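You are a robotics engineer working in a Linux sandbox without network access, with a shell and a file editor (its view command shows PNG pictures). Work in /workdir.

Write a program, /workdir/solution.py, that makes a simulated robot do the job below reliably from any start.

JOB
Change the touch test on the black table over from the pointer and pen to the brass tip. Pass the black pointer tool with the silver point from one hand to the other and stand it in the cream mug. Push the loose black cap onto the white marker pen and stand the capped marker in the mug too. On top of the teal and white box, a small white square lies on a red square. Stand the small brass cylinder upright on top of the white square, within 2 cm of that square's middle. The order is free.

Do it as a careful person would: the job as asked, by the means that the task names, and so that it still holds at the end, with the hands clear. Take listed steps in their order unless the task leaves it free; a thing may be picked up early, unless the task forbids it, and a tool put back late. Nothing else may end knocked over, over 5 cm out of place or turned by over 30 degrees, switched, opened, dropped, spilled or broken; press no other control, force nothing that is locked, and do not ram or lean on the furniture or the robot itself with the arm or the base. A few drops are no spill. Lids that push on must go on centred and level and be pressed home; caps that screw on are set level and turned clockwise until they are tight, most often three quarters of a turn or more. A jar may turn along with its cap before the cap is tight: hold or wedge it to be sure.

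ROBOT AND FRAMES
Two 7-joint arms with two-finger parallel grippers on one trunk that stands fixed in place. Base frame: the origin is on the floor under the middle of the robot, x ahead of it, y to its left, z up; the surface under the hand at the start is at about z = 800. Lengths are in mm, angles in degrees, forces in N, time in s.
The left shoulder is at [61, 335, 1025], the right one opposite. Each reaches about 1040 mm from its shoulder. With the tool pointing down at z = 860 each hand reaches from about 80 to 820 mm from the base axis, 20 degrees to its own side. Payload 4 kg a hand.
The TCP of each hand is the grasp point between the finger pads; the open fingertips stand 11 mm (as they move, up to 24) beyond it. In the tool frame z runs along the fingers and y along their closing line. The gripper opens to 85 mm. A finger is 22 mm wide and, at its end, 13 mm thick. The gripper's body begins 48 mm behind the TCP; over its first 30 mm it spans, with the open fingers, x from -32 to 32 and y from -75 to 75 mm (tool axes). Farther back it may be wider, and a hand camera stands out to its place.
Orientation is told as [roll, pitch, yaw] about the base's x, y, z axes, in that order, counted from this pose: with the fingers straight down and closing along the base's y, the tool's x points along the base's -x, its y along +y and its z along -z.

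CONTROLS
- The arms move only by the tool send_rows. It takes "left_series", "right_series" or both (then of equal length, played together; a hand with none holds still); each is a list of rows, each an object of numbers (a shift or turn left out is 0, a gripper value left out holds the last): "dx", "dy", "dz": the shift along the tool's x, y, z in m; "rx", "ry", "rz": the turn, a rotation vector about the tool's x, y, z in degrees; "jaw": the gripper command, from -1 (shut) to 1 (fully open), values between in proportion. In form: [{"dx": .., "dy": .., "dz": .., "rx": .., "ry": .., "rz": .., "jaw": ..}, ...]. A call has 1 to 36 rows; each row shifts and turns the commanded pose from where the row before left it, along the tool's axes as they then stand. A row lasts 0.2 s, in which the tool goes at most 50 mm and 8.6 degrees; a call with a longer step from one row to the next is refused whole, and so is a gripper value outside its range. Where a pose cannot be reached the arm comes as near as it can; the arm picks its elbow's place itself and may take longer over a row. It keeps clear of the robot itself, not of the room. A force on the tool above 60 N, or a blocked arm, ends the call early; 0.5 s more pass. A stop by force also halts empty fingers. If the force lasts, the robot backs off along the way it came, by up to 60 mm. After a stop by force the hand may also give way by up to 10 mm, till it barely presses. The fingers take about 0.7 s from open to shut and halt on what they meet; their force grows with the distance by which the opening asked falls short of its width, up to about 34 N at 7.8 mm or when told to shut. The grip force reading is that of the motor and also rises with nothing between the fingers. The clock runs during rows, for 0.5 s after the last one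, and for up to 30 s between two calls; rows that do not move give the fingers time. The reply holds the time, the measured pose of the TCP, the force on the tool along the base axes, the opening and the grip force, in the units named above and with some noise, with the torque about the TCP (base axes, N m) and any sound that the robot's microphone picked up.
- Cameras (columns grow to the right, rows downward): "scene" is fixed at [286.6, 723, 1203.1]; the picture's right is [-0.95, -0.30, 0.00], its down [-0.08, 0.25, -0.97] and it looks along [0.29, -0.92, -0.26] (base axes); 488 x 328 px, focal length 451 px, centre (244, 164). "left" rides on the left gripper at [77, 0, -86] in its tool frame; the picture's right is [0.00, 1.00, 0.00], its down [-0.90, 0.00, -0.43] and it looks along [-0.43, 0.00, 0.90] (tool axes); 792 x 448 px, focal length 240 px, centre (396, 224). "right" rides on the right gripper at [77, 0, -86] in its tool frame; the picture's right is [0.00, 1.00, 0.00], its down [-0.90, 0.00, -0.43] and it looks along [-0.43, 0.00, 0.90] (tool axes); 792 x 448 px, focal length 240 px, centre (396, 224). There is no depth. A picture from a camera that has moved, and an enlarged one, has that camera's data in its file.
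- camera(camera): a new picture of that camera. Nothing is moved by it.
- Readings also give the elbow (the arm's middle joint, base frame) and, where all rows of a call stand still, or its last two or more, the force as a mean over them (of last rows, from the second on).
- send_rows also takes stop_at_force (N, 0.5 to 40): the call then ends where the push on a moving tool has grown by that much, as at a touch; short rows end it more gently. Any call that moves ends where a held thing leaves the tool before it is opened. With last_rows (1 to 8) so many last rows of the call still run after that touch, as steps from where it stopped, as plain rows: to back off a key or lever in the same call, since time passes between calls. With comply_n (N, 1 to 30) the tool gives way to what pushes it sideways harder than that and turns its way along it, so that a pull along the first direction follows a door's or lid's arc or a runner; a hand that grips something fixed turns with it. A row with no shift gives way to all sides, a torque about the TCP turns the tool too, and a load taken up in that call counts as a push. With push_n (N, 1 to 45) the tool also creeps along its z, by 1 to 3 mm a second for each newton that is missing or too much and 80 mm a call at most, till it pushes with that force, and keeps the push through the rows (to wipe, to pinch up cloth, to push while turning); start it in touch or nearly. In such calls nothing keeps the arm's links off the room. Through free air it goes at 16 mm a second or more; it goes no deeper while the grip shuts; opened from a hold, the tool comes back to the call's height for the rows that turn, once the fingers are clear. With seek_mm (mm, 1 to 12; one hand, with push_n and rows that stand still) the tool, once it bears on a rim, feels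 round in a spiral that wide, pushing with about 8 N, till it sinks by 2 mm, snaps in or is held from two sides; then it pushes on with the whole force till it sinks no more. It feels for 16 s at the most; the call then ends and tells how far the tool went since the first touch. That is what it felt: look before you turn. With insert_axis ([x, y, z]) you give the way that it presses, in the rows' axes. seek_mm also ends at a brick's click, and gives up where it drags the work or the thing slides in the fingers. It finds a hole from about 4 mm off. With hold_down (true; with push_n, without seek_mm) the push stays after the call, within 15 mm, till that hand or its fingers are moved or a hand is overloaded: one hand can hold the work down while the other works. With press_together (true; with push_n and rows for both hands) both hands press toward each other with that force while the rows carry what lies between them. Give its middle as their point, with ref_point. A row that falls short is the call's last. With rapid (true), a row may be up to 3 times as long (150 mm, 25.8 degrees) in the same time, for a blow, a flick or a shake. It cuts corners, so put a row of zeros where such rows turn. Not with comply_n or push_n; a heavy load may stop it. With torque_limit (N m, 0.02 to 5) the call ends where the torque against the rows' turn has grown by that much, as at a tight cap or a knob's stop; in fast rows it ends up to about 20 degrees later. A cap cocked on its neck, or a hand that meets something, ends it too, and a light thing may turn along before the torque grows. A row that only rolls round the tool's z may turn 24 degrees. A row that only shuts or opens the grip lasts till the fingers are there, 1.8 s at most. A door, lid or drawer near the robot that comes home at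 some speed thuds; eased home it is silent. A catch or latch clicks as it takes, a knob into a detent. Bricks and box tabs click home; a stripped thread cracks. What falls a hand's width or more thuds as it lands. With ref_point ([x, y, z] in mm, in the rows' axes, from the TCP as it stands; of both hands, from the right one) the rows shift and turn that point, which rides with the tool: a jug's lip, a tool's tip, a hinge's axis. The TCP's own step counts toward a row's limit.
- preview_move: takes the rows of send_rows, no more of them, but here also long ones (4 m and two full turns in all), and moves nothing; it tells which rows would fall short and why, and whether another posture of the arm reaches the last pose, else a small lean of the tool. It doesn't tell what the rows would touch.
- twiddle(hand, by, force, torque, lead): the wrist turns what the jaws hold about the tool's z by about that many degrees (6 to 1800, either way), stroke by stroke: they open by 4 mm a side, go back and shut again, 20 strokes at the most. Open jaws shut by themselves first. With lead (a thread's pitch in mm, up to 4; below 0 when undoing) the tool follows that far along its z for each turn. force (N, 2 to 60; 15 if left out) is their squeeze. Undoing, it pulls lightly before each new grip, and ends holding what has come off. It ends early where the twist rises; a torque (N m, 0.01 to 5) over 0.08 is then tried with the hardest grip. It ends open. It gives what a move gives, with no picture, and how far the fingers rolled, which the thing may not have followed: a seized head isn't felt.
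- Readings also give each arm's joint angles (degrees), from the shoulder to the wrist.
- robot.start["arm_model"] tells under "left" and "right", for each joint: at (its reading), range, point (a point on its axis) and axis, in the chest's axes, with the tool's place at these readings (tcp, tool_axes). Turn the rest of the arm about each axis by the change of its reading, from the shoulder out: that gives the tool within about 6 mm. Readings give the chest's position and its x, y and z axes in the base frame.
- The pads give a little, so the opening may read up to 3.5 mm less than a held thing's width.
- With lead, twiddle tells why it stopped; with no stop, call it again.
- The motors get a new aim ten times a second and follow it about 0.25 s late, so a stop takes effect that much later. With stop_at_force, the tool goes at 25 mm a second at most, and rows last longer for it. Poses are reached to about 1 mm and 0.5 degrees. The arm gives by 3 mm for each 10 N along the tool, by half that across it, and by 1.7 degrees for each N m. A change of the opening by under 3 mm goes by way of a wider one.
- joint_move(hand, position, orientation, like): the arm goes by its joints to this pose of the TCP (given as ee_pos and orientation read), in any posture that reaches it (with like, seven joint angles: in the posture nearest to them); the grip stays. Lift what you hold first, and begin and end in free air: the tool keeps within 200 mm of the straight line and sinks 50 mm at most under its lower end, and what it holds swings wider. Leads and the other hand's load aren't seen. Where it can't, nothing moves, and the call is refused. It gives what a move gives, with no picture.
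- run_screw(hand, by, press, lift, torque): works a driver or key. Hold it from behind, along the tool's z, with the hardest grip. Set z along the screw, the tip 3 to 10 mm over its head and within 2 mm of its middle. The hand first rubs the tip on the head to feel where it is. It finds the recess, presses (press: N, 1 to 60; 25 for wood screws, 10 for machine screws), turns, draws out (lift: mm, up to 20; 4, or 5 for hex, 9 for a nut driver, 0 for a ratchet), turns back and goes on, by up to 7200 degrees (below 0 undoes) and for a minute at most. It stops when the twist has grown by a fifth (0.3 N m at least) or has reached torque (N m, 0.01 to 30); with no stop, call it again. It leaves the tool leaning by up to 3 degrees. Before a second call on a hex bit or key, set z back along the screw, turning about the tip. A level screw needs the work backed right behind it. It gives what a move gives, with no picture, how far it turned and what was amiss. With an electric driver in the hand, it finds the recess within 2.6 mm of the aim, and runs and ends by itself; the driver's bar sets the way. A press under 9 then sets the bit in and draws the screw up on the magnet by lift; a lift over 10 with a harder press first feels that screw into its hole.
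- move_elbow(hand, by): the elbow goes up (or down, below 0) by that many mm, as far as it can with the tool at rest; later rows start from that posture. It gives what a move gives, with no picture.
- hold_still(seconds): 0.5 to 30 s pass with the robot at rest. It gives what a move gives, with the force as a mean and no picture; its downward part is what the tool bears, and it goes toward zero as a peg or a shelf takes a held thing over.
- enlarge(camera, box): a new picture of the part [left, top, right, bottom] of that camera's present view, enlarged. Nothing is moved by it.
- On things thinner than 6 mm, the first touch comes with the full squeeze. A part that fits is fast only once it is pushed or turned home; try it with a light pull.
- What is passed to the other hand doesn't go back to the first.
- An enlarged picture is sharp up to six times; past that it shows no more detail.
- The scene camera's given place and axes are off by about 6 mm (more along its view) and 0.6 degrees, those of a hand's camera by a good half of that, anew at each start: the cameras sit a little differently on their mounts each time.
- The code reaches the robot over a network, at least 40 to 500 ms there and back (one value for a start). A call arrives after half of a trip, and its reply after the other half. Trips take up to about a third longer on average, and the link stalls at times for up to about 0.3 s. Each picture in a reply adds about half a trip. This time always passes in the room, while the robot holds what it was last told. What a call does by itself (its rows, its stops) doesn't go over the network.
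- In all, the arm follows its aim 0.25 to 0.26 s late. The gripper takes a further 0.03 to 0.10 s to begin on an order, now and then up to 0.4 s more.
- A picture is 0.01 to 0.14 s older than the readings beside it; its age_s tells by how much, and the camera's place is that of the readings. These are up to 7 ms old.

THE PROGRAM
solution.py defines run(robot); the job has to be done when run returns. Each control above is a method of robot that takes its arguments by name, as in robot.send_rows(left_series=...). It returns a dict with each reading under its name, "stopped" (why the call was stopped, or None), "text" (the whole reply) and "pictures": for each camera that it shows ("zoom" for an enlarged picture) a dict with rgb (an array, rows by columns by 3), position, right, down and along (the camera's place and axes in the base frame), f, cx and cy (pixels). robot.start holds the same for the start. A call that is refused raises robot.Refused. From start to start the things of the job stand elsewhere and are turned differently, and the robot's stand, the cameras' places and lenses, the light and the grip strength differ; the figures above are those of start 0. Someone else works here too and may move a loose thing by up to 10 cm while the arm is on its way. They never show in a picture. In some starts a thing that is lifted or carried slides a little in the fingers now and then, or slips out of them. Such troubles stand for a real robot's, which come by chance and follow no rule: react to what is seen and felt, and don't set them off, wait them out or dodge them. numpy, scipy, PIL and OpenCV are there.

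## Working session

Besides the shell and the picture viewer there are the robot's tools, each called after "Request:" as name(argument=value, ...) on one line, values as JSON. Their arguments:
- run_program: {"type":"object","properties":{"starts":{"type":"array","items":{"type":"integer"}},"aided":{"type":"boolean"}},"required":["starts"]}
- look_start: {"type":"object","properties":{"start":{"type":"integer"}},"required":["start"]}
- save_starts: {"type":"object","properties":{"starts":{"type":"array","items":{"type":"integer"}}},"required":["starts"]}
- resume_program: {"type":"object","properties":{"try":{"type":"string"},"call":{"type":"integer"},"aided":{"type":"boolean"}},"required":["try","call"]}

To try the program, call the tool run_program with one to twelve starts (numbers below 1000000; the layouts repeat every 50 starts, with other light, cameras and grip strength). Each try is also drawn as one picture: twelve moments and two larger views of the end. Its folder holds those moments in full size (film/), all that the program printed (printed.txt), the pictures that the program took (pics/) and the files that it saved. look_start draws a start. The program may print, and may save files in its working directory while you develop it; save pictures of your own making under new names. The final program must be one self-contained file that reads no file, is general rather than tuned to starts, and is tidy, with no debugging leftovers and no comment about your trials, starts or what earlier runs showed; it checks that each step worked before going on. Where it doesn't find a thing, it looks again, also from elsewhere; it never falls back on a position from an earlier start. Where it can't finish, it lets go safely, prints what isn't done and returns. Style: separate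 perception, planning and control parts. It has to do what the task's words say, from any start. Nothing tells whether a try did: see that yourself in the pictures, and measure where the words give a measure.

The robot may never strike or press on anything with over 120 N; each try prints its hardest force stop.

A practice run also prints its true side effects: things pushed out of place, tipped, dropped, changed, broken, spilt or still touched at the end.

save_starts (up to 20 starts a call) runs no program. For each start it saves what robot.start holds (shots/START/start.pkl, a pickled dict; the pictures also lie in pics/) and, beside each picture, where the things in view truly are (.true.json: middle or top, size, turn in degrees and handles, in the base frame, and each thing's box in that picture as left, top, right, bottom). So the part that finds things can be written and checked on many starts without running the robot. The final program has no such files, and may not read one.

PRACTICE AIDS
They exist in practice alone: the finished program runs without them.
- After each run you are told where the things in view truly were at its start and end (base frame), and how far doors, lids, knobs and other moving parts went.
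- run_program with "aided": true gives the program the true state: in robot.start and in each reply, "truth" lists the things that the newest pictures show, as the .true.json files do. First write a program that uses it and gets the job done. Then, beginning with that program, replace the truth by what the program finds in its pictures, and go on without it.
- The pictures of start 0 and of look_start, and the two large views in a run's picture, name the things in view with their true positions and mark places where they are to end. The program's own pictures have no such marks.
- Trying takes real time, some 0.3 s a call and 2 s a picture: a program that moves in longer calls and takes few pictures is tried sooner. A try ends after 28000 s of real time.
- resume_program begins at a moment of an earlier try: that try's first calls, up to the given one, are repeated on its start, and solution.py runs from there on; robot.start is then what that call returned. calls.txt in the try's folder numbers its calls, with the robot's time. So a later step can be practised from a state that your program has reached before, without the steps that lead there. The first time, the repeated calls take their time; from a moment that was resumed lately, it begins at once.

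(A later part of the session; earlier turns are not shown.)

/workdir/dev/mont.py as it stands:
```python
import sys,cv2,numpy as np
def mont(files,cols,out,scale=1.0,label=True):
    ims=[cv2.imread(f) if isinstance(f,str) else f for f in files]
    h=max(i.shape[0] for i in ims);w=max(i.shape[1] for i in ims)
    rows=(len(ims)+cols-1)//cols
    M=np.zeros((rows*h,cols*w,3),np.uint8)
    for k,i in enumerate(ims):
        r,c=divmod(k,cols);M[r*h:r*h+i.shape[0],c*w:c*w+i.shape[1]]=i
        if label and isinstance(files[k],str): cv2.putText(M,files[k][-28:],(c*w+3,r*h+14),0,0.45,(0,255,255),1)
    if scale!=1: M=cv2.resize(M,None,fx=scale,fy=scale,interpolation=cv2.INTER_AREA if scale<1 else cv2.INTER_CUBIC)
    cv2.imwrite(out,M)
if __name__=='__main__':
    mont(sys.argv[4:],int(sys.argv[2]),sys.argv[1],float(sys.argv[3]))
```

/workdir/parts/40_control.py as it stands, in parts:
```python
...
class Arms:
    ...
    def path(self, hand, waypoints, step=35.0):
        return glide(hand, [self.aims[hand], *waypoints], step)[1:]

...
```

View /tmp/m.png

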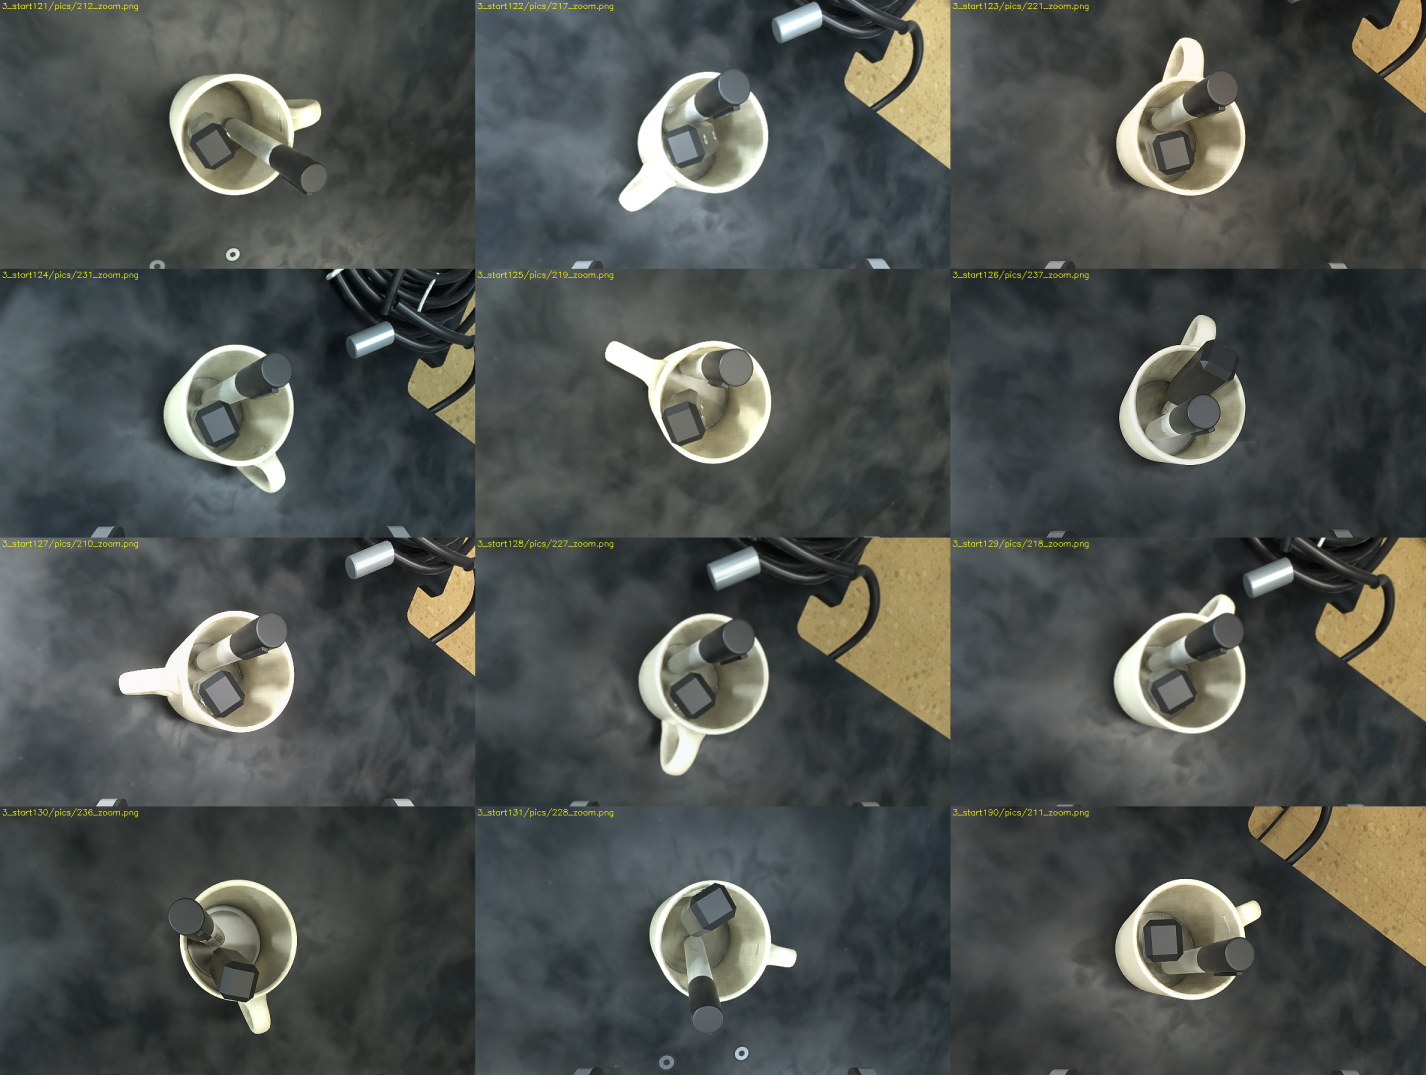

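Request:
run_program(starts=[132,133,134,135,136,137,138,139,140,141,142,143])

```text
start 132: the program ran to its end; ended at 334 s after 182 calls; force stops 0; side effects: none; picture: runs/044_start132/film.png
truly, at the start (base frame, mm): black pointer tool middle [874.0, 68.0, 811.0], turned -86.0 degrees; mug middle [606.0, -232.0, 847.0], turned 19.0 degrees; white marker pen middle [572.0, -36.0, 808.0], turned -2.0 degrees; brass test cylinder middle [626.0, -96.0, 820.0], turned 128.0 degrees; white square middle [640.0, 290.0, 894.0], turned 0.0 degrees; black marker cap middle [449.0, -80.0, 821.0], turned 0.0 degrees; red test square middle [640.0, 290.0, 886.0], turned 0.0 degrees; lamp head middle [648.0, 385.0, 1375.0], turned to 0.0 degrees (shut -25.0, open 25.0)
truly, at the end (base frame, mm): black pointer tool middle [598.0, -225.0, 865.0], turned -136.0 degrees; mug middle [606.0, -232.0, 847.0], turned 19.0 degrees; white marker pen middle [575.0, -249.0, 871.0], turned 50.0 degrees; brass test cylinder middle [641.0, 290.0, 917.0], turned 137.0 degrees; white square middle [640.0, 290.0, 894.0], turned 0.0 degrees; black marker cap middle [574.0, -249.0, 928.0], turned 0.0 degrees; red test square middle [640.0, 290.0, 886.0], turned 0.0 degrees; teal and white box middle [653.0, 317.0, 840.0], turned -1.0 degrees; lamp swivel foot middle [658.0, 528.0, 890.0], turned to 0.0 degrees (shut -60.0, open 60.0); lower lamp arm middle [598.0, 613.0, 1084.0], turned to 0.0 degrees (shut -20.0, open 20.0); camera lead middle [828.0, 289.0, 1028.0]
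truly, parts that move: lamp head turns from -25 (shut) to 25 (open) degrees: 0 at the start, 0 to 0 on the way, 0 at the end; lamp swivel foot turns from -60 (shut) to 60 (open) degrees: 0 at the start, 0 to 0 on the way, 0 at the end; lower lamp arm turns from -20 (shut) to 20 (open) degrees: 0 at the start, 0 to 0 on the way, 0 at the end; upper lamp arm turns from -25 (shut) to 25 (open) degrees: 0 at the start, 0 to 0 on the way, 0 at the end
Done.

start 133: the program ran to its end; ended at 364 s after 232 calls; force stops 0; side effects: none; picture: runs/044_start133/film.png
truly, at the start (base frame, mm): black pointer tool middle [847.0, 36.0, 811.0], turned 84.0 degrees; mug middle [652.0, -250.0, 847.0], turned 24.0 degrees; white marker pen middle [572.0, -86.0, 808.0], turned -2.0 degrees; brass test cylinder middle [490.0, 132.0, 820.0], turned 33.0 degrees; white square middle [640.0, 240.0, 894.0], turned 0.0 degrees; red test square middle [640.0, 240.0, 886.0], turned 0.0 degrees; black marker cap middle [449.0, -130.0, 821.0], turned 0.0 degrees; teal and white box middle [653.0, 267.0, 840.0], turned -1.0 degrees; lamp head middle [648.0, 335.0, 1375.0], turned to 0.0 degrees (shut -25.0, open 25.0); camera lead middle [828.0, 239.0, 1028.0]; lower lamp arm middle [598.0, 563.0, 1084.0], turned to 0.0 degrees (shut -20.0, open 20.0)
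truly, at the end (base frame, mm): black pointer tool middle [626.0, -244.0, 865.0], turned -43.0 degrees; mug middle [652.0, -250.0, 847.0], turned 24.0 degrees; white marker pen middle [627.0, -271.0, 871.0], turned 26.0 degrees; brass test cylinder middle [640.0, 240.0, 917.0], turned 134.0 degrees; white square middle [640.0, 240.0, 894.0], turned 0.0 degrees; black marker cap middle [626.0, -271.0, 928.0], turned -11.0 degrees; red test square middle [640.0, 240.0, 886.0], turned 0.0 degrees; teal and white box middle [653.0, 267.0, 840.0], turned -1.0 degrees; lamp swivel foot middle [658.0, 478.0, 890.0], turned to 0.0 degrees (shut -60.0, open 60.0); lower lamp arm middle [598.0, 563.0, 1084.0], turned to 0.0 degrees (shut -20.0, open 20.0); camera lead middle [828.0, 239.0, 1028.0]; upper lamp arm middle [593.0, 569.0, 1245.0], turned to 0.0 degrees (shut -25.0, open 25.0)
truly, parts that move: lamp head turns from -25 (shut) to 25 (open) degrees: 0 at the start, 0 to 0 on the way, 0 at the end; lower lamp arm turns from -20 (shut) to 20 (open) degrees: 0 at the start, 0 to 0 on the way, 0 at the end; lamp swivel foot turns from -60 (shut) to 60 (open) degrees: 0 at the start, 0 to 0 on the way, 0 at the end; upper lamp arm turns from -25 (shut) to 25 (open) degrees: 0 at the start, 0 to 0 on the way, 0 at the end
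Trouble: the right hand did not get through: stopped in row 9 (right hand): the held thing left the tool; the commanded pose is now the measured one
Trouble: the fingers did not close properly on the pointer
Done.

start 134: the program ran to its end; ended at 306 s after 195 calls; force stops 0; side effects: none; picture: runs/044_start134/film.png
truly, at the start (base frame, mm): black pointer tool middle [882.0, 57.0, 811.0], turned 111.0 degrees; mug middle [709.0, -225.0, 847.0], turned 36.0 degrees; white marker pen middle [572.0, -86.0, 808.0], turned -2.0 degrees; brass test cylinder middle [384.0, 94.0, 820.0], turned 121.0 degrees; white square middle [640.0, 240.0, 894.0], turned 0.0 degrees; red test square middle [640.0, 240.0, 886.0], turned 0.0 degrees; teal and white box middle [653.0, 267.0, 840.0], turned -1.0 degrees; black marker cap middle [449.0, -130.0, 821.0], turned 0.0 degrees; camera lead middle [828.0, 239.0, 1028.0]; lamp head middle [648.0, 335.0, 1375.0], turned to 0.0 degrees (shut -25.0, open 25.0)
truly, at the end (base frame, mm): black pointer tool middle [710.0, -236.0, 865.0], turned -180.0 degrees; mug middle [709.0, -225.0, 847.0], turned 36.0 degrees; white marker pen middle [672.0, -236.0, 871.0], turned 38.0 degrees; brass test cylinder middle [641.0, 238.0, 917.0], turned 101.0 degrees; white square middle [640.0, 240.0, 894.0], turned 0.0 degrees; red test square middle [640.0, 240.0, 886.0], turned 0.0 degrees; black marker cap middle [660.0, -235.0, 927.0], turned 13.0 degrees; teal and white box middle [653.0, 267.0, 840.0], turned -1.0 degrees; lamp swivel foot middle [658.0, 478.0, 890.0], turned to 0.0 degrees (shut -60.0, open 60.0); lower lamp arm middle [598.0, 563.0, 1084.0], turned to 0.0 degrees (shut -20.0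, open 20.0); camera lead middle [828.0, 239.0, 1028.0]; upper lamp arm middle [593.0, 569.0, 1245.0], turned to 0.0 degrees (shut -25.0, open 25.0)
truly, parts that move: lamp head turns from -25 (shut) to 25 (open) degrees: 0 at the start, 0 to 0 on the way, 0 at the end; lamp swivel foot turns from -60 (shut) to 60 (open) degrees: 0 at the start, 0 to 0 on the way, 0 at the end; lower lamp arm turns from -20 (shut) to 20 (open) degrees: 0 at the start, 0 to 0 on the way, 0 at the end; upper lamp arm turns from -25 (shut) to 25 (open) degrees: 0 at the start, 0 to 0 on the way, 0 at the end
Done.

start 135: the program ran to its end; ended at 353 s after 186 calls; force stops 0; side effects: none; picture: runs/044_start135/film.png
truly, at the start (base frame, mm): black pointer tool middle [545.0, -1.0, 811.0], turned -84.0 degrees; mug middle [787.0, -33.0, 847.0], turned -43.0 degrees; white marker pen middle [622.0, -86.0, 808.0], turned -2.0 degrees; brass test cylinder middle [517.0, -184.0, 820.0], turned -53.0 degrees; white square middle [690.0, 240.0, 894.0], turned 0.0 degrees; black marker cap middle [499.0, -130.0, 821.0], turned 0.0 degrees; red test square middle [690.0, 240.0, 886.0], turned 0.0 degrees
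truly, at the end (base frame, mm): black pointer tool middle [759.0, -25.0, 865.0], turned 32.0 degrees; mug middle [787.0, -33.0, 847.0], turned -42.0 degrees; white marker pen middle [785.0, -2.0, 871.0], turned 61.0 degrees; brass test cylinder middle [689.0, 237.0, 917.0], turned -23.0 degrees; white square middle [690.0, 240.0, 894.0], turned 0.0 degrees; red test square middle [690.0, 240.0, 886.0], turned 0.0 degrees; teal and white box middle [703.0, 267.0, 840.0], turned -1.0 degrees; lamp swivel foot middle [708.0, 478.0, 890.0], turned to 0.0 degrees (shut -60.0, open 60.0); lower lamp arm middle [648.0, 563.0, 1084.0], turned to 0.0 degrees (shut -20.0, open 20.0); camera lead middle [878.0, 239.0, 1028.0]; upper lamp arm middle [643.0, 569.0, 1245.0], turned to 0.0 degrees (shut -25.0, open 25.0); black marker cap middle [790.0, 8.0, 927.0], turned 29.0 degrees
truly, parts that move: lamp swivel foot turns from -60 (shut) to 60 (open) degrees: 0 at the start, 0 to 0 on the way, 0 at the end; lower lamp arm turns from -20 (shut) to 20 (open) degrees: 0 at the start, 0 to 0 on the way, 0 at the end; lamp head turns from -25 (shut) to 25 (open) degrees: 0 at the start, 0 to 0 on the way, 0 at the end; upper lamp arm turns from -25 (shut) to 25 (open) degrees: 0 at the start, 0 to 0 on the way, 0 at the end
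Done.

start 136: the program ran to its end; ended at 328 s after 230 calls; force stops 0; side effects: none; picture: runs/044_start136/film.png
truly, at the start (base frame, mm): black pointer tool middle [870.0, 132.0, 811.0], turned 127.0 degrees; mug middle [704.0, -155.0, 847.0], turned 12.0 degrees; white marker pen middle [572.0, -36.0, 808.0], turned -2.0 degrees; brass test cylinder middle [407.0, 11.0, 820.0], turned -8.0 degrees; white square middle [640.0, 290.0, 894.0], turned 0.0 degrees; red test square middle [640.0, 290.0, 886.0], turned 0.0 degrees; lamp head middle [648.0, 385.0, 1375.0], turned to 0.0 degrees (shut -25.0, open 25.0); black marker cap middle [449.0, -80.0, 821.0], turned 0.0 degrees; teal and white box middle [653.0, 317.0, 840.0], turned -1.0 degrees; camera lead middle [828.0, 289.0, 1028.0]
truly, at the end (base frame, mm): black pointer tool middle [703.0, -160.0, 865.0], turned 153.0 degrees; mug middle [704.0, -155.0, 847.0], turned 12.0 degrees; white marker pen middle [664.0, -161.0, 872.0], turned 133.0 degrees; brass test cylinder middle [642.0, 289.0, 917.0], turned -9.0 degrees; white square middle [640.0, 290.0, 894.0], turned 0.0 degrees; red test square middle [640.0, 290.0, 886.0], turned 0.0 degrees; teal and white box middle [653.0, 317.0, 840.0], turned -1.0 degrees; black marker cap middle [653.0, -160.0, 927.0], turned -1.0 degrees; lamp swivel foot middle [658.0, 528.0, 890.0], turned to 0.0 degrees (shut -60.0, open 60.0); lower lamp arm middle [598.0, 613.0, 1084.0], turned to 0.0 degrees (shut -20.0, open 20.0); camera lead middle [828.0, 289.0, 1028.0]
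truly, parts that move: lamp head turns from -25 (shut) to 25 (open) degrees: 0 at the start, 0 to 0 on the way, 0 at the end; lamp swivel foot turns from -60 (shut) to 60 (open) degrees: 0 at the start, 0 to 0 on the way, 0 at the end; lower lamp arm turns from -20 (shut) to 20 (open) degrees: 0 at the start, 0 to 0 on the way, 0 at the end; upper lamp arm turns from -25 (shut) to 25 (open) degrees: 0 at the start, 0 to 0 on the way, 0 at the end
Trouble: the left hand did not get through: stopped in row 8 (left hand): the held thing left the tool; the commanded pose is now the measured one
Trouble: the fingers did not close properly on the marker
Done.

start 137: the program ran to its end; ended at 326 s after 188 calls; force stops 0; side effects: none; picture: runs/044_start137/film.png
truly, at the start (base frame, mm): black pointer tool middle [715.0, 6.0, 811.0], turned 87.0 degrees; mug middle [742.0, -149.0, 847.0], turned 46.0 degrees; white marker pen middle [572.0, -86.0, 808.0], turned -2.0 degrees; brass test cylinder middle [386.0, 23.0, 820.0], turned 85.0 degrees; white square middle [640.0, 240.0, 894.0], turned 0.0 degrees; black marker cap middle [449.0, -130.0, 821.0], turned 0.0 degrees; red test square middle [640.0, 240.0, 886.0], turned 0.0 degrees; lamp head middle [648.0, 335.0, 1375.0], turned to 0.0 degrees (shut -25.0, open 25.0); teal and white box middle [653.0, 267.0, 840.0], turned -1.0 degrees; lower lamp arm middle [598.0, 563.0, 1084.0], turned to 0.0 degrees (shut -20.0, open 20.0); camera lead middle [828.0, 239.0, 1028.0]; upper lamp arm middle [593.0, 569.0, 1245.0], turned to 0.0 degrees (shut -25.0, open 25.0)
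truly, at the end (base frame, mm): black pointer tool middle [719.0, -150.0, 865.0], turned -49.0 degrees; mug middle [742.0, -149.0, 847.0], turned 46.0 degrees; white marker pen middle [745.0, -151.0, 871.0], turned 49.0 degrees; brass test cylinder middle [643.0, 242.0, 917.0], turned 134.0 degrees; white square middle [640.0, 240.0, 894.0], turned 0.0 degrees; red test square middle [640.0, 240.0, 886.0], turned 0.0 degrees; teal and white box middle [653.0, 267.0, 840.0], turned -1.0 degrees; lamp swivel foot middle [658.0, 478.0, 890.0], turned to 0.0 degrees (shut -60.0, open 60.0); black marker cap middle [744.0, -151.0, 928.0], turned 28.0 degrees; lower lamp arm middle [598.0, 563.0, 1084.0], turned to 0.0 degrees (shut -20.0, open 20.0); camera lead middle [828.0, 239.0, 1028.0]; upper lamp arm middle [593.0, 569.0, 1245.0], turned to 0.0 degrees (shut -25.0, open 25.0)
truly, parts that move: lamp head turns from -25 (shut) to 25 (open) degrees: 0 at the start, 0 to 0 on the way, 0 at the end; lower lamp arm turns from -20 (shut) to 20 (open) degrees: 0 at the start, 0 to 0 on the way, 0 at the end; upper lamp arm turns from -25 (shut) to 25 (open) degrees: 0 at the start, 0 to 0 on the way, 0 at the end; lamp swivel foot turns from -60 (shut) to 60 (open) degrees: 0 at the start, 0 to 0 on the way, 0 at the end
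Done.

start 138: the program ran to its end; ended at 312 s after 181 calls; force stops 0; side effects: none; picture: runs/044_start138/film.png
truly, at the start (base frame, mm): black pointer tool middle [936.0, 35.0, 811.0], turned 154.0 degrees; mug middle [753.0, -177.0, 847.0], turned -21.0 degrees; white marker pen middle [622.0, -86.0, 808.0], turned -2.0 degrees; brass test cylinder middle [401.0, 10.0, 820.0], turned 53.0 degrees; white square middle [690.0, 240.0, 894.0], turned 0.0 degrees; black marker cap middle [499.0, -130.0, 821.0], turned 0.0 degrees; red test square middle [690.0, 240.0, 886.0], turned 0.0 degrees
truly, at the end (base frame, mm): black pointer tool middle [752.0, -170.0, 865.0], turned -153.0 degrees; mug middle [753.0, -177.0, 847.0], turned -21.0 degrees; white marker pen middle [722.0, -166.0, 871.0], turned 48.0 degrees; brass test cylinder middle [691.0, 239.0, 917.0], turned 102.0 degrees; white square middle [690.0, 240.0, 894.0], turned 0.0 degrees; red test square middle [690.0, 240.0, 886.0], turned 0.0 degrees; teal and white box middle [703.0, 267.0, 840.0], turned -1.0 degrees; black marker cap middle [721.0, -166.0, 928.0], turned 23.0 degrees; lamp swivel foot middle [708.0, 478.0, 890.0], turned to 0.0 degrees (shut -60.0, open 60.0); lower lamp arm middle [648.0, 563.0, 1084.0], turned to 0.0 degrees (shut -20.0, open 20.0); camera lead middle [878.0, 239.0, 1028.0]; upper lamp arm middle [643.0, 569.0, 1245.0], turned to 0.0 degrees (shut -25.0, open 25.0)
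truly, parts that move: lamp swivel foot turns from -60 (shut) to 60 (open) degrees: 0 at the start, 0 to 0 on the way, 0 at the end; lower lamp arm turns from -20 (shut) to 20 (open) degrees: 0 at the start, 0 to 0 on the way, 0 at the end; lamp head turns from -25 (shut) to 25 (open) degrees: 0 at the start, 0 to 0 on the way, 0 at the end; upper lamp arm turns from -25 (shut) to 25 (open) degrees: 0 at the start, 0 to 0 on the way, 0 at the end
Done.

start 139: the program ran to its end; ended at 321 s after 183 calls; force stops 0; side effects: none; picture: runs/044_start139/film.png
truly, at the start (base frame, mm): black pointer tool middle [921.0, 45.0, 811.0], turned 15.0 degrees; mug middle [685.0, -145.0, 847.0], turned -132.0 degrees; white marker pen middle [572.0, -86.0, 808.0], turned -2.0 degrees; brass test cylinder middle [784.0, 17.0, 820.0], turned -21.0 degrees; white square middle [640.0, 240.0, 894.0], turned 0.0 degrees; black marker cap middle [449.0, -130.0, 821.0], turned 0.0 degrees; red test square middle [640.0, 240.0, 886.0], turned 0.0 degrees; teal and white box middle [653.0, 267.0, 840.0], turned -1.0 degrees; lamp head middle [648.0, 335.0, 1375.0], turned to 0.0 degrees (shut -25.0, open 25.0); camera lead middle [828.0, 239.0, 1028.0]; lower lamp arm middle [598.0, 563.0, 1084.0], turned to 0.0 degrees (shut -20.0, open 20.0)
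truly, at the end (base frame, mm): black pointer tool middle [706.0, -118.0, 865.0], turned -133.0 degrees; mug middle [685.0, -145.0, 847.0], turned -132.0 degrees; white marker pen middle [677.0, -143.0, 872.0], turned 52.0 degrees; brass test cylinder middle [641.0, 241.0, 917.0], turned -11.0 degrees; white square middle [640.0, 240.0, 894.0], turned 0.0 degrees; red test square middle [640.0, 240.0, 886.0], turned 0.0 degrees; teal and white box middle [653.0, 267.0, 840.0], turned -1.0 degrees; black marker cap middle [668.0, -147.0, 928.0], turned 18.0 degrees; lamp swivel foot middle [658.0, 478.0, 890.0], turned to 0.0 degrees (shut -60.0, open 60.0); lower lamp arm middle [598.0, 563.0, 1084.0], turned to 0.0 degrees (shut -20.0, open 20.0); camera lead middle [828.0, 239.0, 1028.0]; upper lamp arm middle [593.0, 569.0, 1245.0], turned to 0.0 degrees (shut -25.0, open 25.0)
truly, parts that move: lamp head turns from -25 (shut) to 25 (open) degrees: 0 at the start, 0 to 0 on the way, 0 at the end; lower lamp arm turns from -20 (shut) to 20 (open) degrees: 0 at the start, 0 to 0 on the way, 0 at the end; lamp swivel foot turns from -60 (shut) to 60 (open) degrees: 0 at the start, 0 to 0 on the way, 0 at the end; upper lamp arm turns from -25 (shut) to 25 (open) degrees: 0 at the start, 0 to 0 on the way, 0 at the end
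Done.

start 140: the program ran to its end; ended at 299 s after 187 calls; force stops 0; side effects: none; picture: runs/044_start140/film.png
truly, at the start (base frame, mm): black pointer tool middle [953.0, 9.0, 811.0], turned 24.0 degrees; mug middle [725.0, -245.0, 847.0], turned -39.0 degrees; white marker pen middle [572.0, -36.0, 808.0], turned -2.0 degrees; brass test cylinder middle [527.0, 54.0, 820.0], turned -21.0 degrees; white square middle [640.0, 290.0, 894.0], turned 0.0 degrees; red test square middle [640.0, 290.0, 886.0], turned 0.0 degrees; black marker cap middle [449.0, -80.0, 821.0], turned 0.0 degrees; teal and white box middle [653.0, 317.0, 840.0], turned -1.0 degrees; lamp head middle [648.0, 385.0, 1375.0], turned to 0.0 degrees (shut -25.0, open 25.0); camera lead middle [828.0, 289.0, 1028.0]
truly, at the end (base frame, mm): black pointer tool middle [702.0, -221.0, 865.0], turned -45.0 degrees; mug middle [725.0, -245.0, 847.0], turned -39.0 degrees; white marker pen middle [704.0, -250.0, 871.0], turned 36.0 degrees; brass test cylinder middle [641.0, 292.0, 917.0], turned -21.0 degrees; white square middle [640.0, 290.0, 894.0], turned 0.0 degrees; red test square middle [640.0, 290.0, 886.0], turned 0.0 degrees; teal and white box middle [653.0, 317.0, 840.0], turned -1.0 degrees; black marker cap middle [703.0, -250.0, 928.0], turned 30.0 degrees; lamp swivel foot middle [658.0, 528.0, 890.0], turned to 0.0 degrees (shut -60.0, open 60.0); lower lamp arm middle [598.0, 613.0, 1084.0], turned to 0.0 degrees (shut -20.0, open 20.0); camera lead middle [828.0, 289.0, 1028.0]
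truly, parts that move: lamp head turns from -25 (shut) to 25 (open) degrees: 0 at the start, 0 to 0 on the way, 0 at the end; lamp swivel foot turns from -60 (shut) to 60 (open) degrees: 0 at the start, 0 to 0 on the way, 0 at the end; lower lamp arm turns from -20 (shut) to 20 (open) degrees: 0 at the start, 0 to 0 on the way, 0 at the end; upper lamp arm turns from -25 (shut) to 25 (open) degrees: 0 at the start, 0 to 0 on the way, 0 at the end; blue camera button slides from 0 (shut) to 4 (open) mm: -0 at the start, -0 to -0 on the way, -0 at the end
Done.

start 141: the program ran to its end; ended at 318 s after 182 calls; force stops 0; side effects: none; picture: runs/044_start141/film.png
truly, at the start (base frame, mm): black pointer tool middle [921.0, 53.0, 811.0], turned -36.0 degrees; mug middle [642.0, -251.0, 847.0], turned -89.0 degrees; white marker pen middle [572.0, -36.0, 808.0], turned -2.0 degrees; brass test cylinder middle [390.0, -63.0, 820.0], turned 35.0 degrees; white square middle [640.0, 290.0, 894.0], turned 0.0 degrees; black marker cap middle [449.0, -80.0, 821.0], turned 0.0 degrees; lamp head middle [648.0, 385.0, 1375.0], turned to 0.0 degrees (shut -25.0, open 25.0); red test square middle [640.0, 290.0, 886.0], turned 0.0 degrees
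truly, at the end (base frame, mm): black pointer tool middle [657.0, -228.0, 865.0], turned -152.0 degrees; mug middle [642.0, -251.0, 847.0], turned -89.0 degrees; white marker pen middle [624.0, -220.0, 871.0], turned 36.0 degrees; brass test cylinder middle [641.0, 291.0, 917.0], turned 35.0 degrees; white square middle [640.0, 290.0, 894.0], turned 0.0 degrees; black marker cap middle [615.0, -211.0, 927.0], turned -10.0 degrees; red test square middle [640.0, 290.0, 886.0], turned 0.0 degrees; teal and white box middle [653.0, 317.0, 840.0], turned -1.0 degrees; lamp swivel foot middle [658.0, 528.0, 890.0], turned to 0.0 degrees (shut -60.0, open 60.0); lower lamp arm middle [598.0, 613.0, 1084.0], turned to 0.0 degrees (shut -20.0, open 20.0); camera lead middle [828.0, 289.0, 1028.0]
truly, parts that move: lamp head turns from -25 (shut) to 25 (open) degrees: 0 at the start, 0 to 0 on the way, 0 at the end; lamp swivel foot turns from -60 (shut) to 60 (open) degrees: 0 at the start, 0 to 0 on the way, 0 at the end; lower lamp arm turns from -20 (shut) to 20 (open) degrees: 0 at the start, 0 to 0 on the way, 0 at the end; upper lamp arm turns from -25 (shut) to 25 (open) degrees: 0 at the start, 0 to 0 on the way, 0 at the end
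Done.

start 142: the program ran to its end; ended at 328 s after 190 calls; force stops 0; side effects: none; picture: runs/044_start142/film.png
truly, at the start (base frame, mm): black pointer tool middle [900.0, 83.0, 811.0], turned 50.0 degrees; mug middle [692.0, -232.0, 847.0], turned 41.0 degrees; white marker pen middle [572.0, -36.0, 808.0], turned -2.0 degrees; brass test cylinder middle [631.0, -60.0, 820.0], turned -65.0 degrees; white square middle [640.0, 290.0, 894.0], turned 0.0 degrees; red test square middle [640.0, 290.0, 886.0], turned 0.0 degrees; black marker cap middle [449.0, -80.0, 821.0], turned 0.0 degrees; teal and white box middle [653.0, 317.0, 840.0], turned -1.0 degrees; lamp head middle [648.0, 385.0, 1375.0], turned to 0.0 degrees (shut -25.0, open 25.0); camera lead middle [828.0, 289.0, 1028.0]
truly, at the end (base frame, mm): black pointer tool middle [670.0, -231.0, 865.0], turned -63.0 degrees; mug middle [692.0, -232.0, 847.0], turned 40.0 degrees; white marker pen middle [657.0, -257.0, 871.0], turned 30.0 degrees; brass test cylinder middle [640.0, 291.0, 917.0], turned -66.0 degrees; white square middle [640.0, 290.0, 894.0], turned 0.0 degrees; red test square middle [640.0, 290.0, 886.0], turned 0.0 degrees; black marker cap middle [656.0, -256.0, 928.0], turned -21.0 degrees; teal and white box middle [653.0, 317.0, 840.0], turned -1.0 degrees; lamp swivel foot middle [658.0, 528.0, 890.0], turned to 0.0 degrees (shut -60.0, open 60.0); lower lamp arm middle [598.0, 613.0, 1084.0], turned to 0.0 degrees (shut -20.0, open 20.0); camera lead middle [828.0, 289.0, 1028.0]
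truly, parts that move: lamp head turns from -25 (shut) to 25 (open) degrees: 0 at the start, 0 to 0 on the way, 0 at the end; lamp swivel foot turns from -60 (shut) to 60 (open) degrees: 0 at the start, 0 to 0 on the way, 0 at the end; lower lamp arm turns from -20 (shut) to 20 (open) degrees: 0 at the start, 0 to 0 on the way, 0 at the end; upper lamp arm turns from -25 (shut) to 25 (open) degrees: 0 at the start, 0 to 0 on the way, 0 at the end; blue camera button slides from 0 (shut) to 4 (open) mm: -0 at the start, -0 to -0 on the way, -0 at the end
Done.

start 143: the program ran to its end; ended at 501 s after 291 calls; force stops 0; side effects: none; picture: runs/044_start143/film.png
truly, at the start (base frame, mm): black pointer tool middle [956.0, 82.0, 811.0], turned -13.0 degrees; mug middle [805.0, -51.0, 847.0], turned 173.0 degrees; white marker pen middle [622.0, -86.0, 808.0], turned -2.0 degrees; brass test cylinder middle [633.0, -178.0, 820.0], turned 95.0 degrees; white square middle [690.0, 240.0, 894.0], turned 0.0 degrees; black marker cap middle [499.0, -130.0, 821.0], turned 0.0 degrees; lamp head middle [698.0, 335.0, 1375.0], turned to 0.0 degrees (shut -25.0, open 25.0)
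truly, at the end (base frame, mm): black pointer tool middle [836.0, -63.0, 865.0], turned 155.0 degrees; mug middle [805.0, -51.0, 847.0], turned 173.0 degrees; white marker pen middle [806.0, -42.0, 871.0], turned 48.0 degrees; brass test cylinder middle [689.0, 239.0, 917.0], turned 115.0 degrees; white square middle [690.0, 240.0, 894.0], turned 0.0 degrees; red test square middle [690.0, 240.0, 886.0], turned 0.0 degrees; teal and white box middle [703.0, 267.0, 840.0], turned -1.0 degrees; lamp swivel foot middle [708.0, 478.0, 890.0], turned to 0.0 degrees (shut -60.0, open 60.0); lower lamp arm middle [648.0, 563.0, 1084.0], turned to 0.0 degrees (shut -20.0, open 20.0); black marker cap middle [792.0, -34.0, 926.0], turned 19.0 degrees; camera lead middle [878.0, 239.0, 1028.0]
truly, parts that move: lamp head turns from -25 (shut) to 25 (open) degrees: 0 at the start, 0 to 0 on the way, 0 at the end; lamp swivel foot turns from -60 (shut) to 60 (open) degrees: 0 at the start, 0 to 0 on the way, 0 at the end; lower lamp arm turns from -20 (shut) to 20 (open) degrees: 0 at the start, 0 to 0 on the way, 0 at the end; upper lamp arm turns from -25 (shut) to 25 (open) degrees: 0 at the start, 0 to 0 on the way, 0 at the end
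Trouble: the pointer slipped out of the fingers
Trouble: the fingers did not close properly on the pointer
Trouble: the left hand did not get through: stopped in row 26 (left hand): the held thing left the tool; the commanded pose is now the measured one
Trouble: the pointer slipped out of the fingers
Trouble: the left hand did not get through: stopped in row 29 (left hand): the held thing left the tool; the commanded pose is now the measured one
Done.
```

```bash
cd /workdir && python3 - <<'EOF'
import glob,sys
sys.path.insert(0,'dev')
from mont import mont
fs=[]
for d in sorted(glob.glob('runs/044_start*')):
    z=sorted(glob.glob(d+'/pics/*_zoom.png'))
    fs.append(z[-2])
mont(fs,4,'/tmp/m.png',0.4)
EOF
```

```text
(no output)
```

View /tmp/m.png

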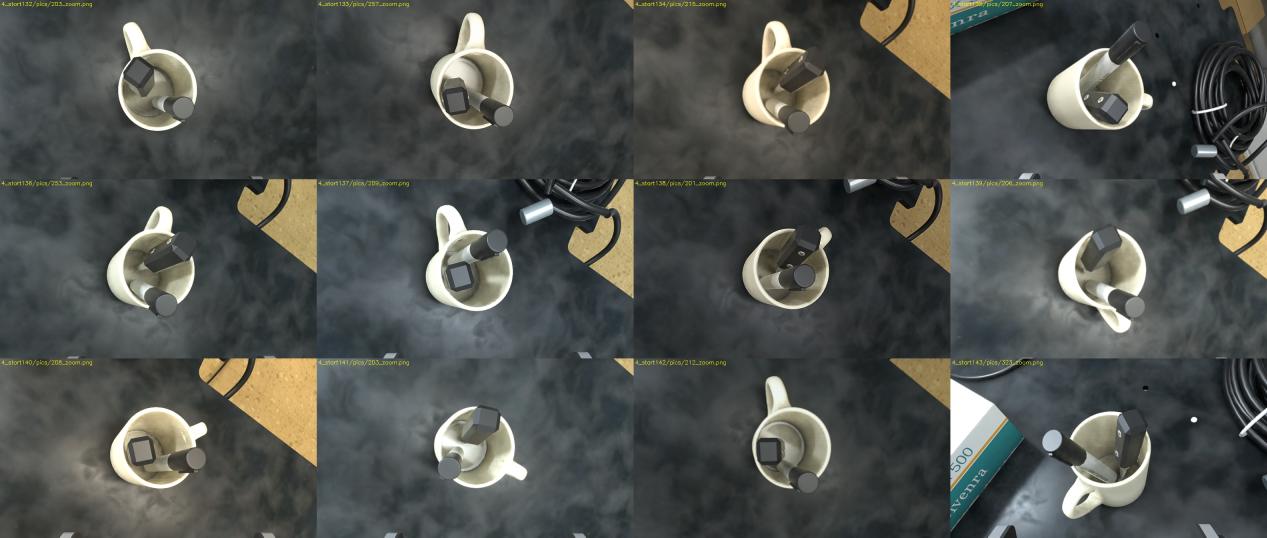

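View /workdir/runs/044_start143/film.png

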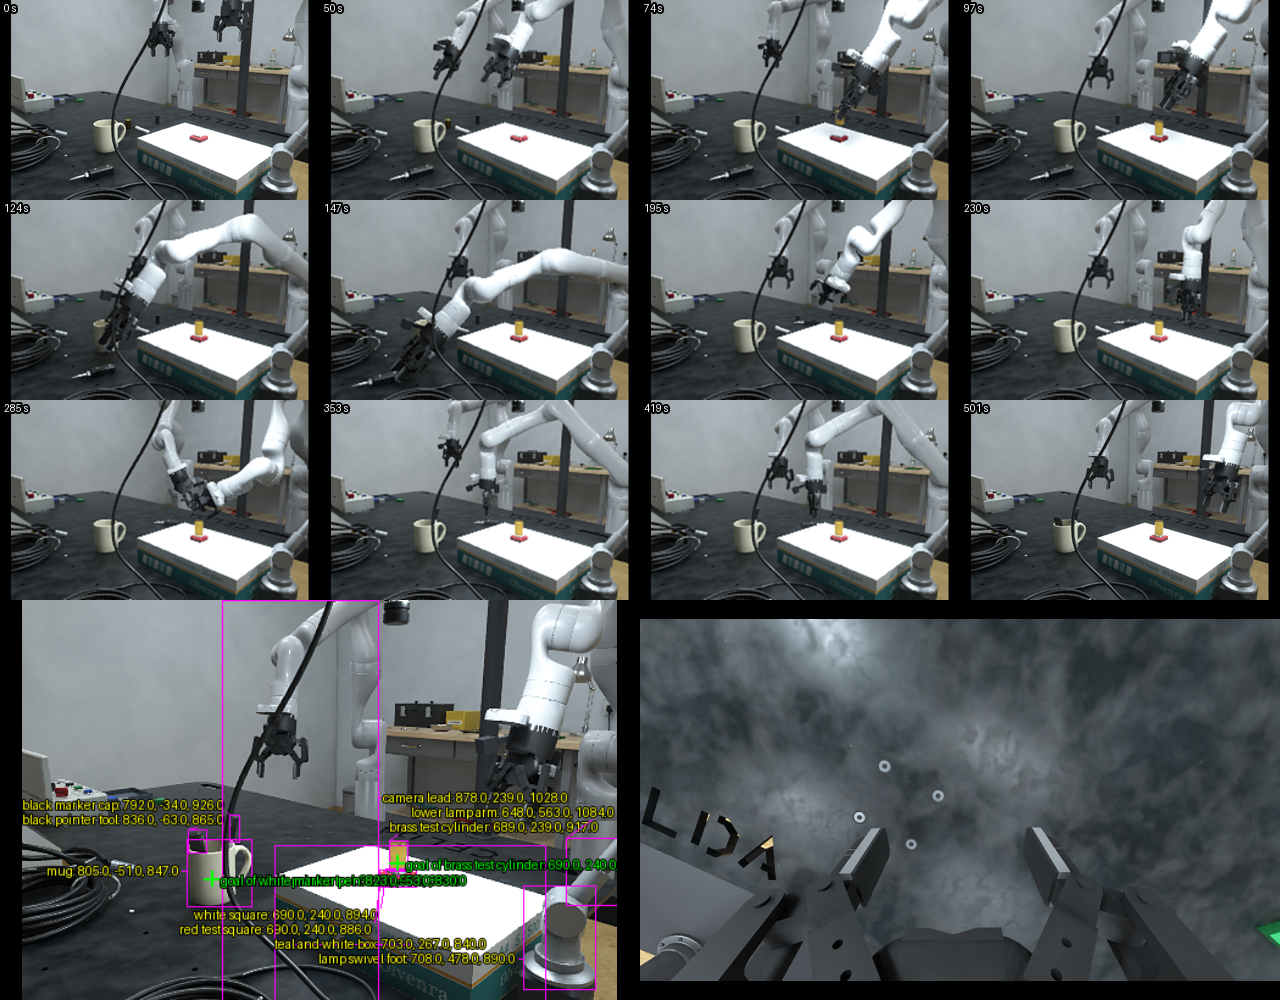

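```bash
cd /workdir && python3 - <<'EOF'
import glob,sys
sys.path.insert(0,'dev')
from mont import mont
z=sorted(f for f in glob.glob('runs/044_start143/pics/*.png') if 'zoom' not in f)
print([f[-13:] for f in z[-14:]])
mont(z[-12:-3],3,'/tmp/m.png',0.5)
EOF
```

```text
['/240_left.png', '248_right.png', '/254_left.png', '/259_left.png', '271_right.png', '/276_left.png', '/282_left.png', '/289_left.png', '290_right.png', '/305_left.png', '306_right.png', '/315_left.png', '322_right.png', '327_right.png']
```

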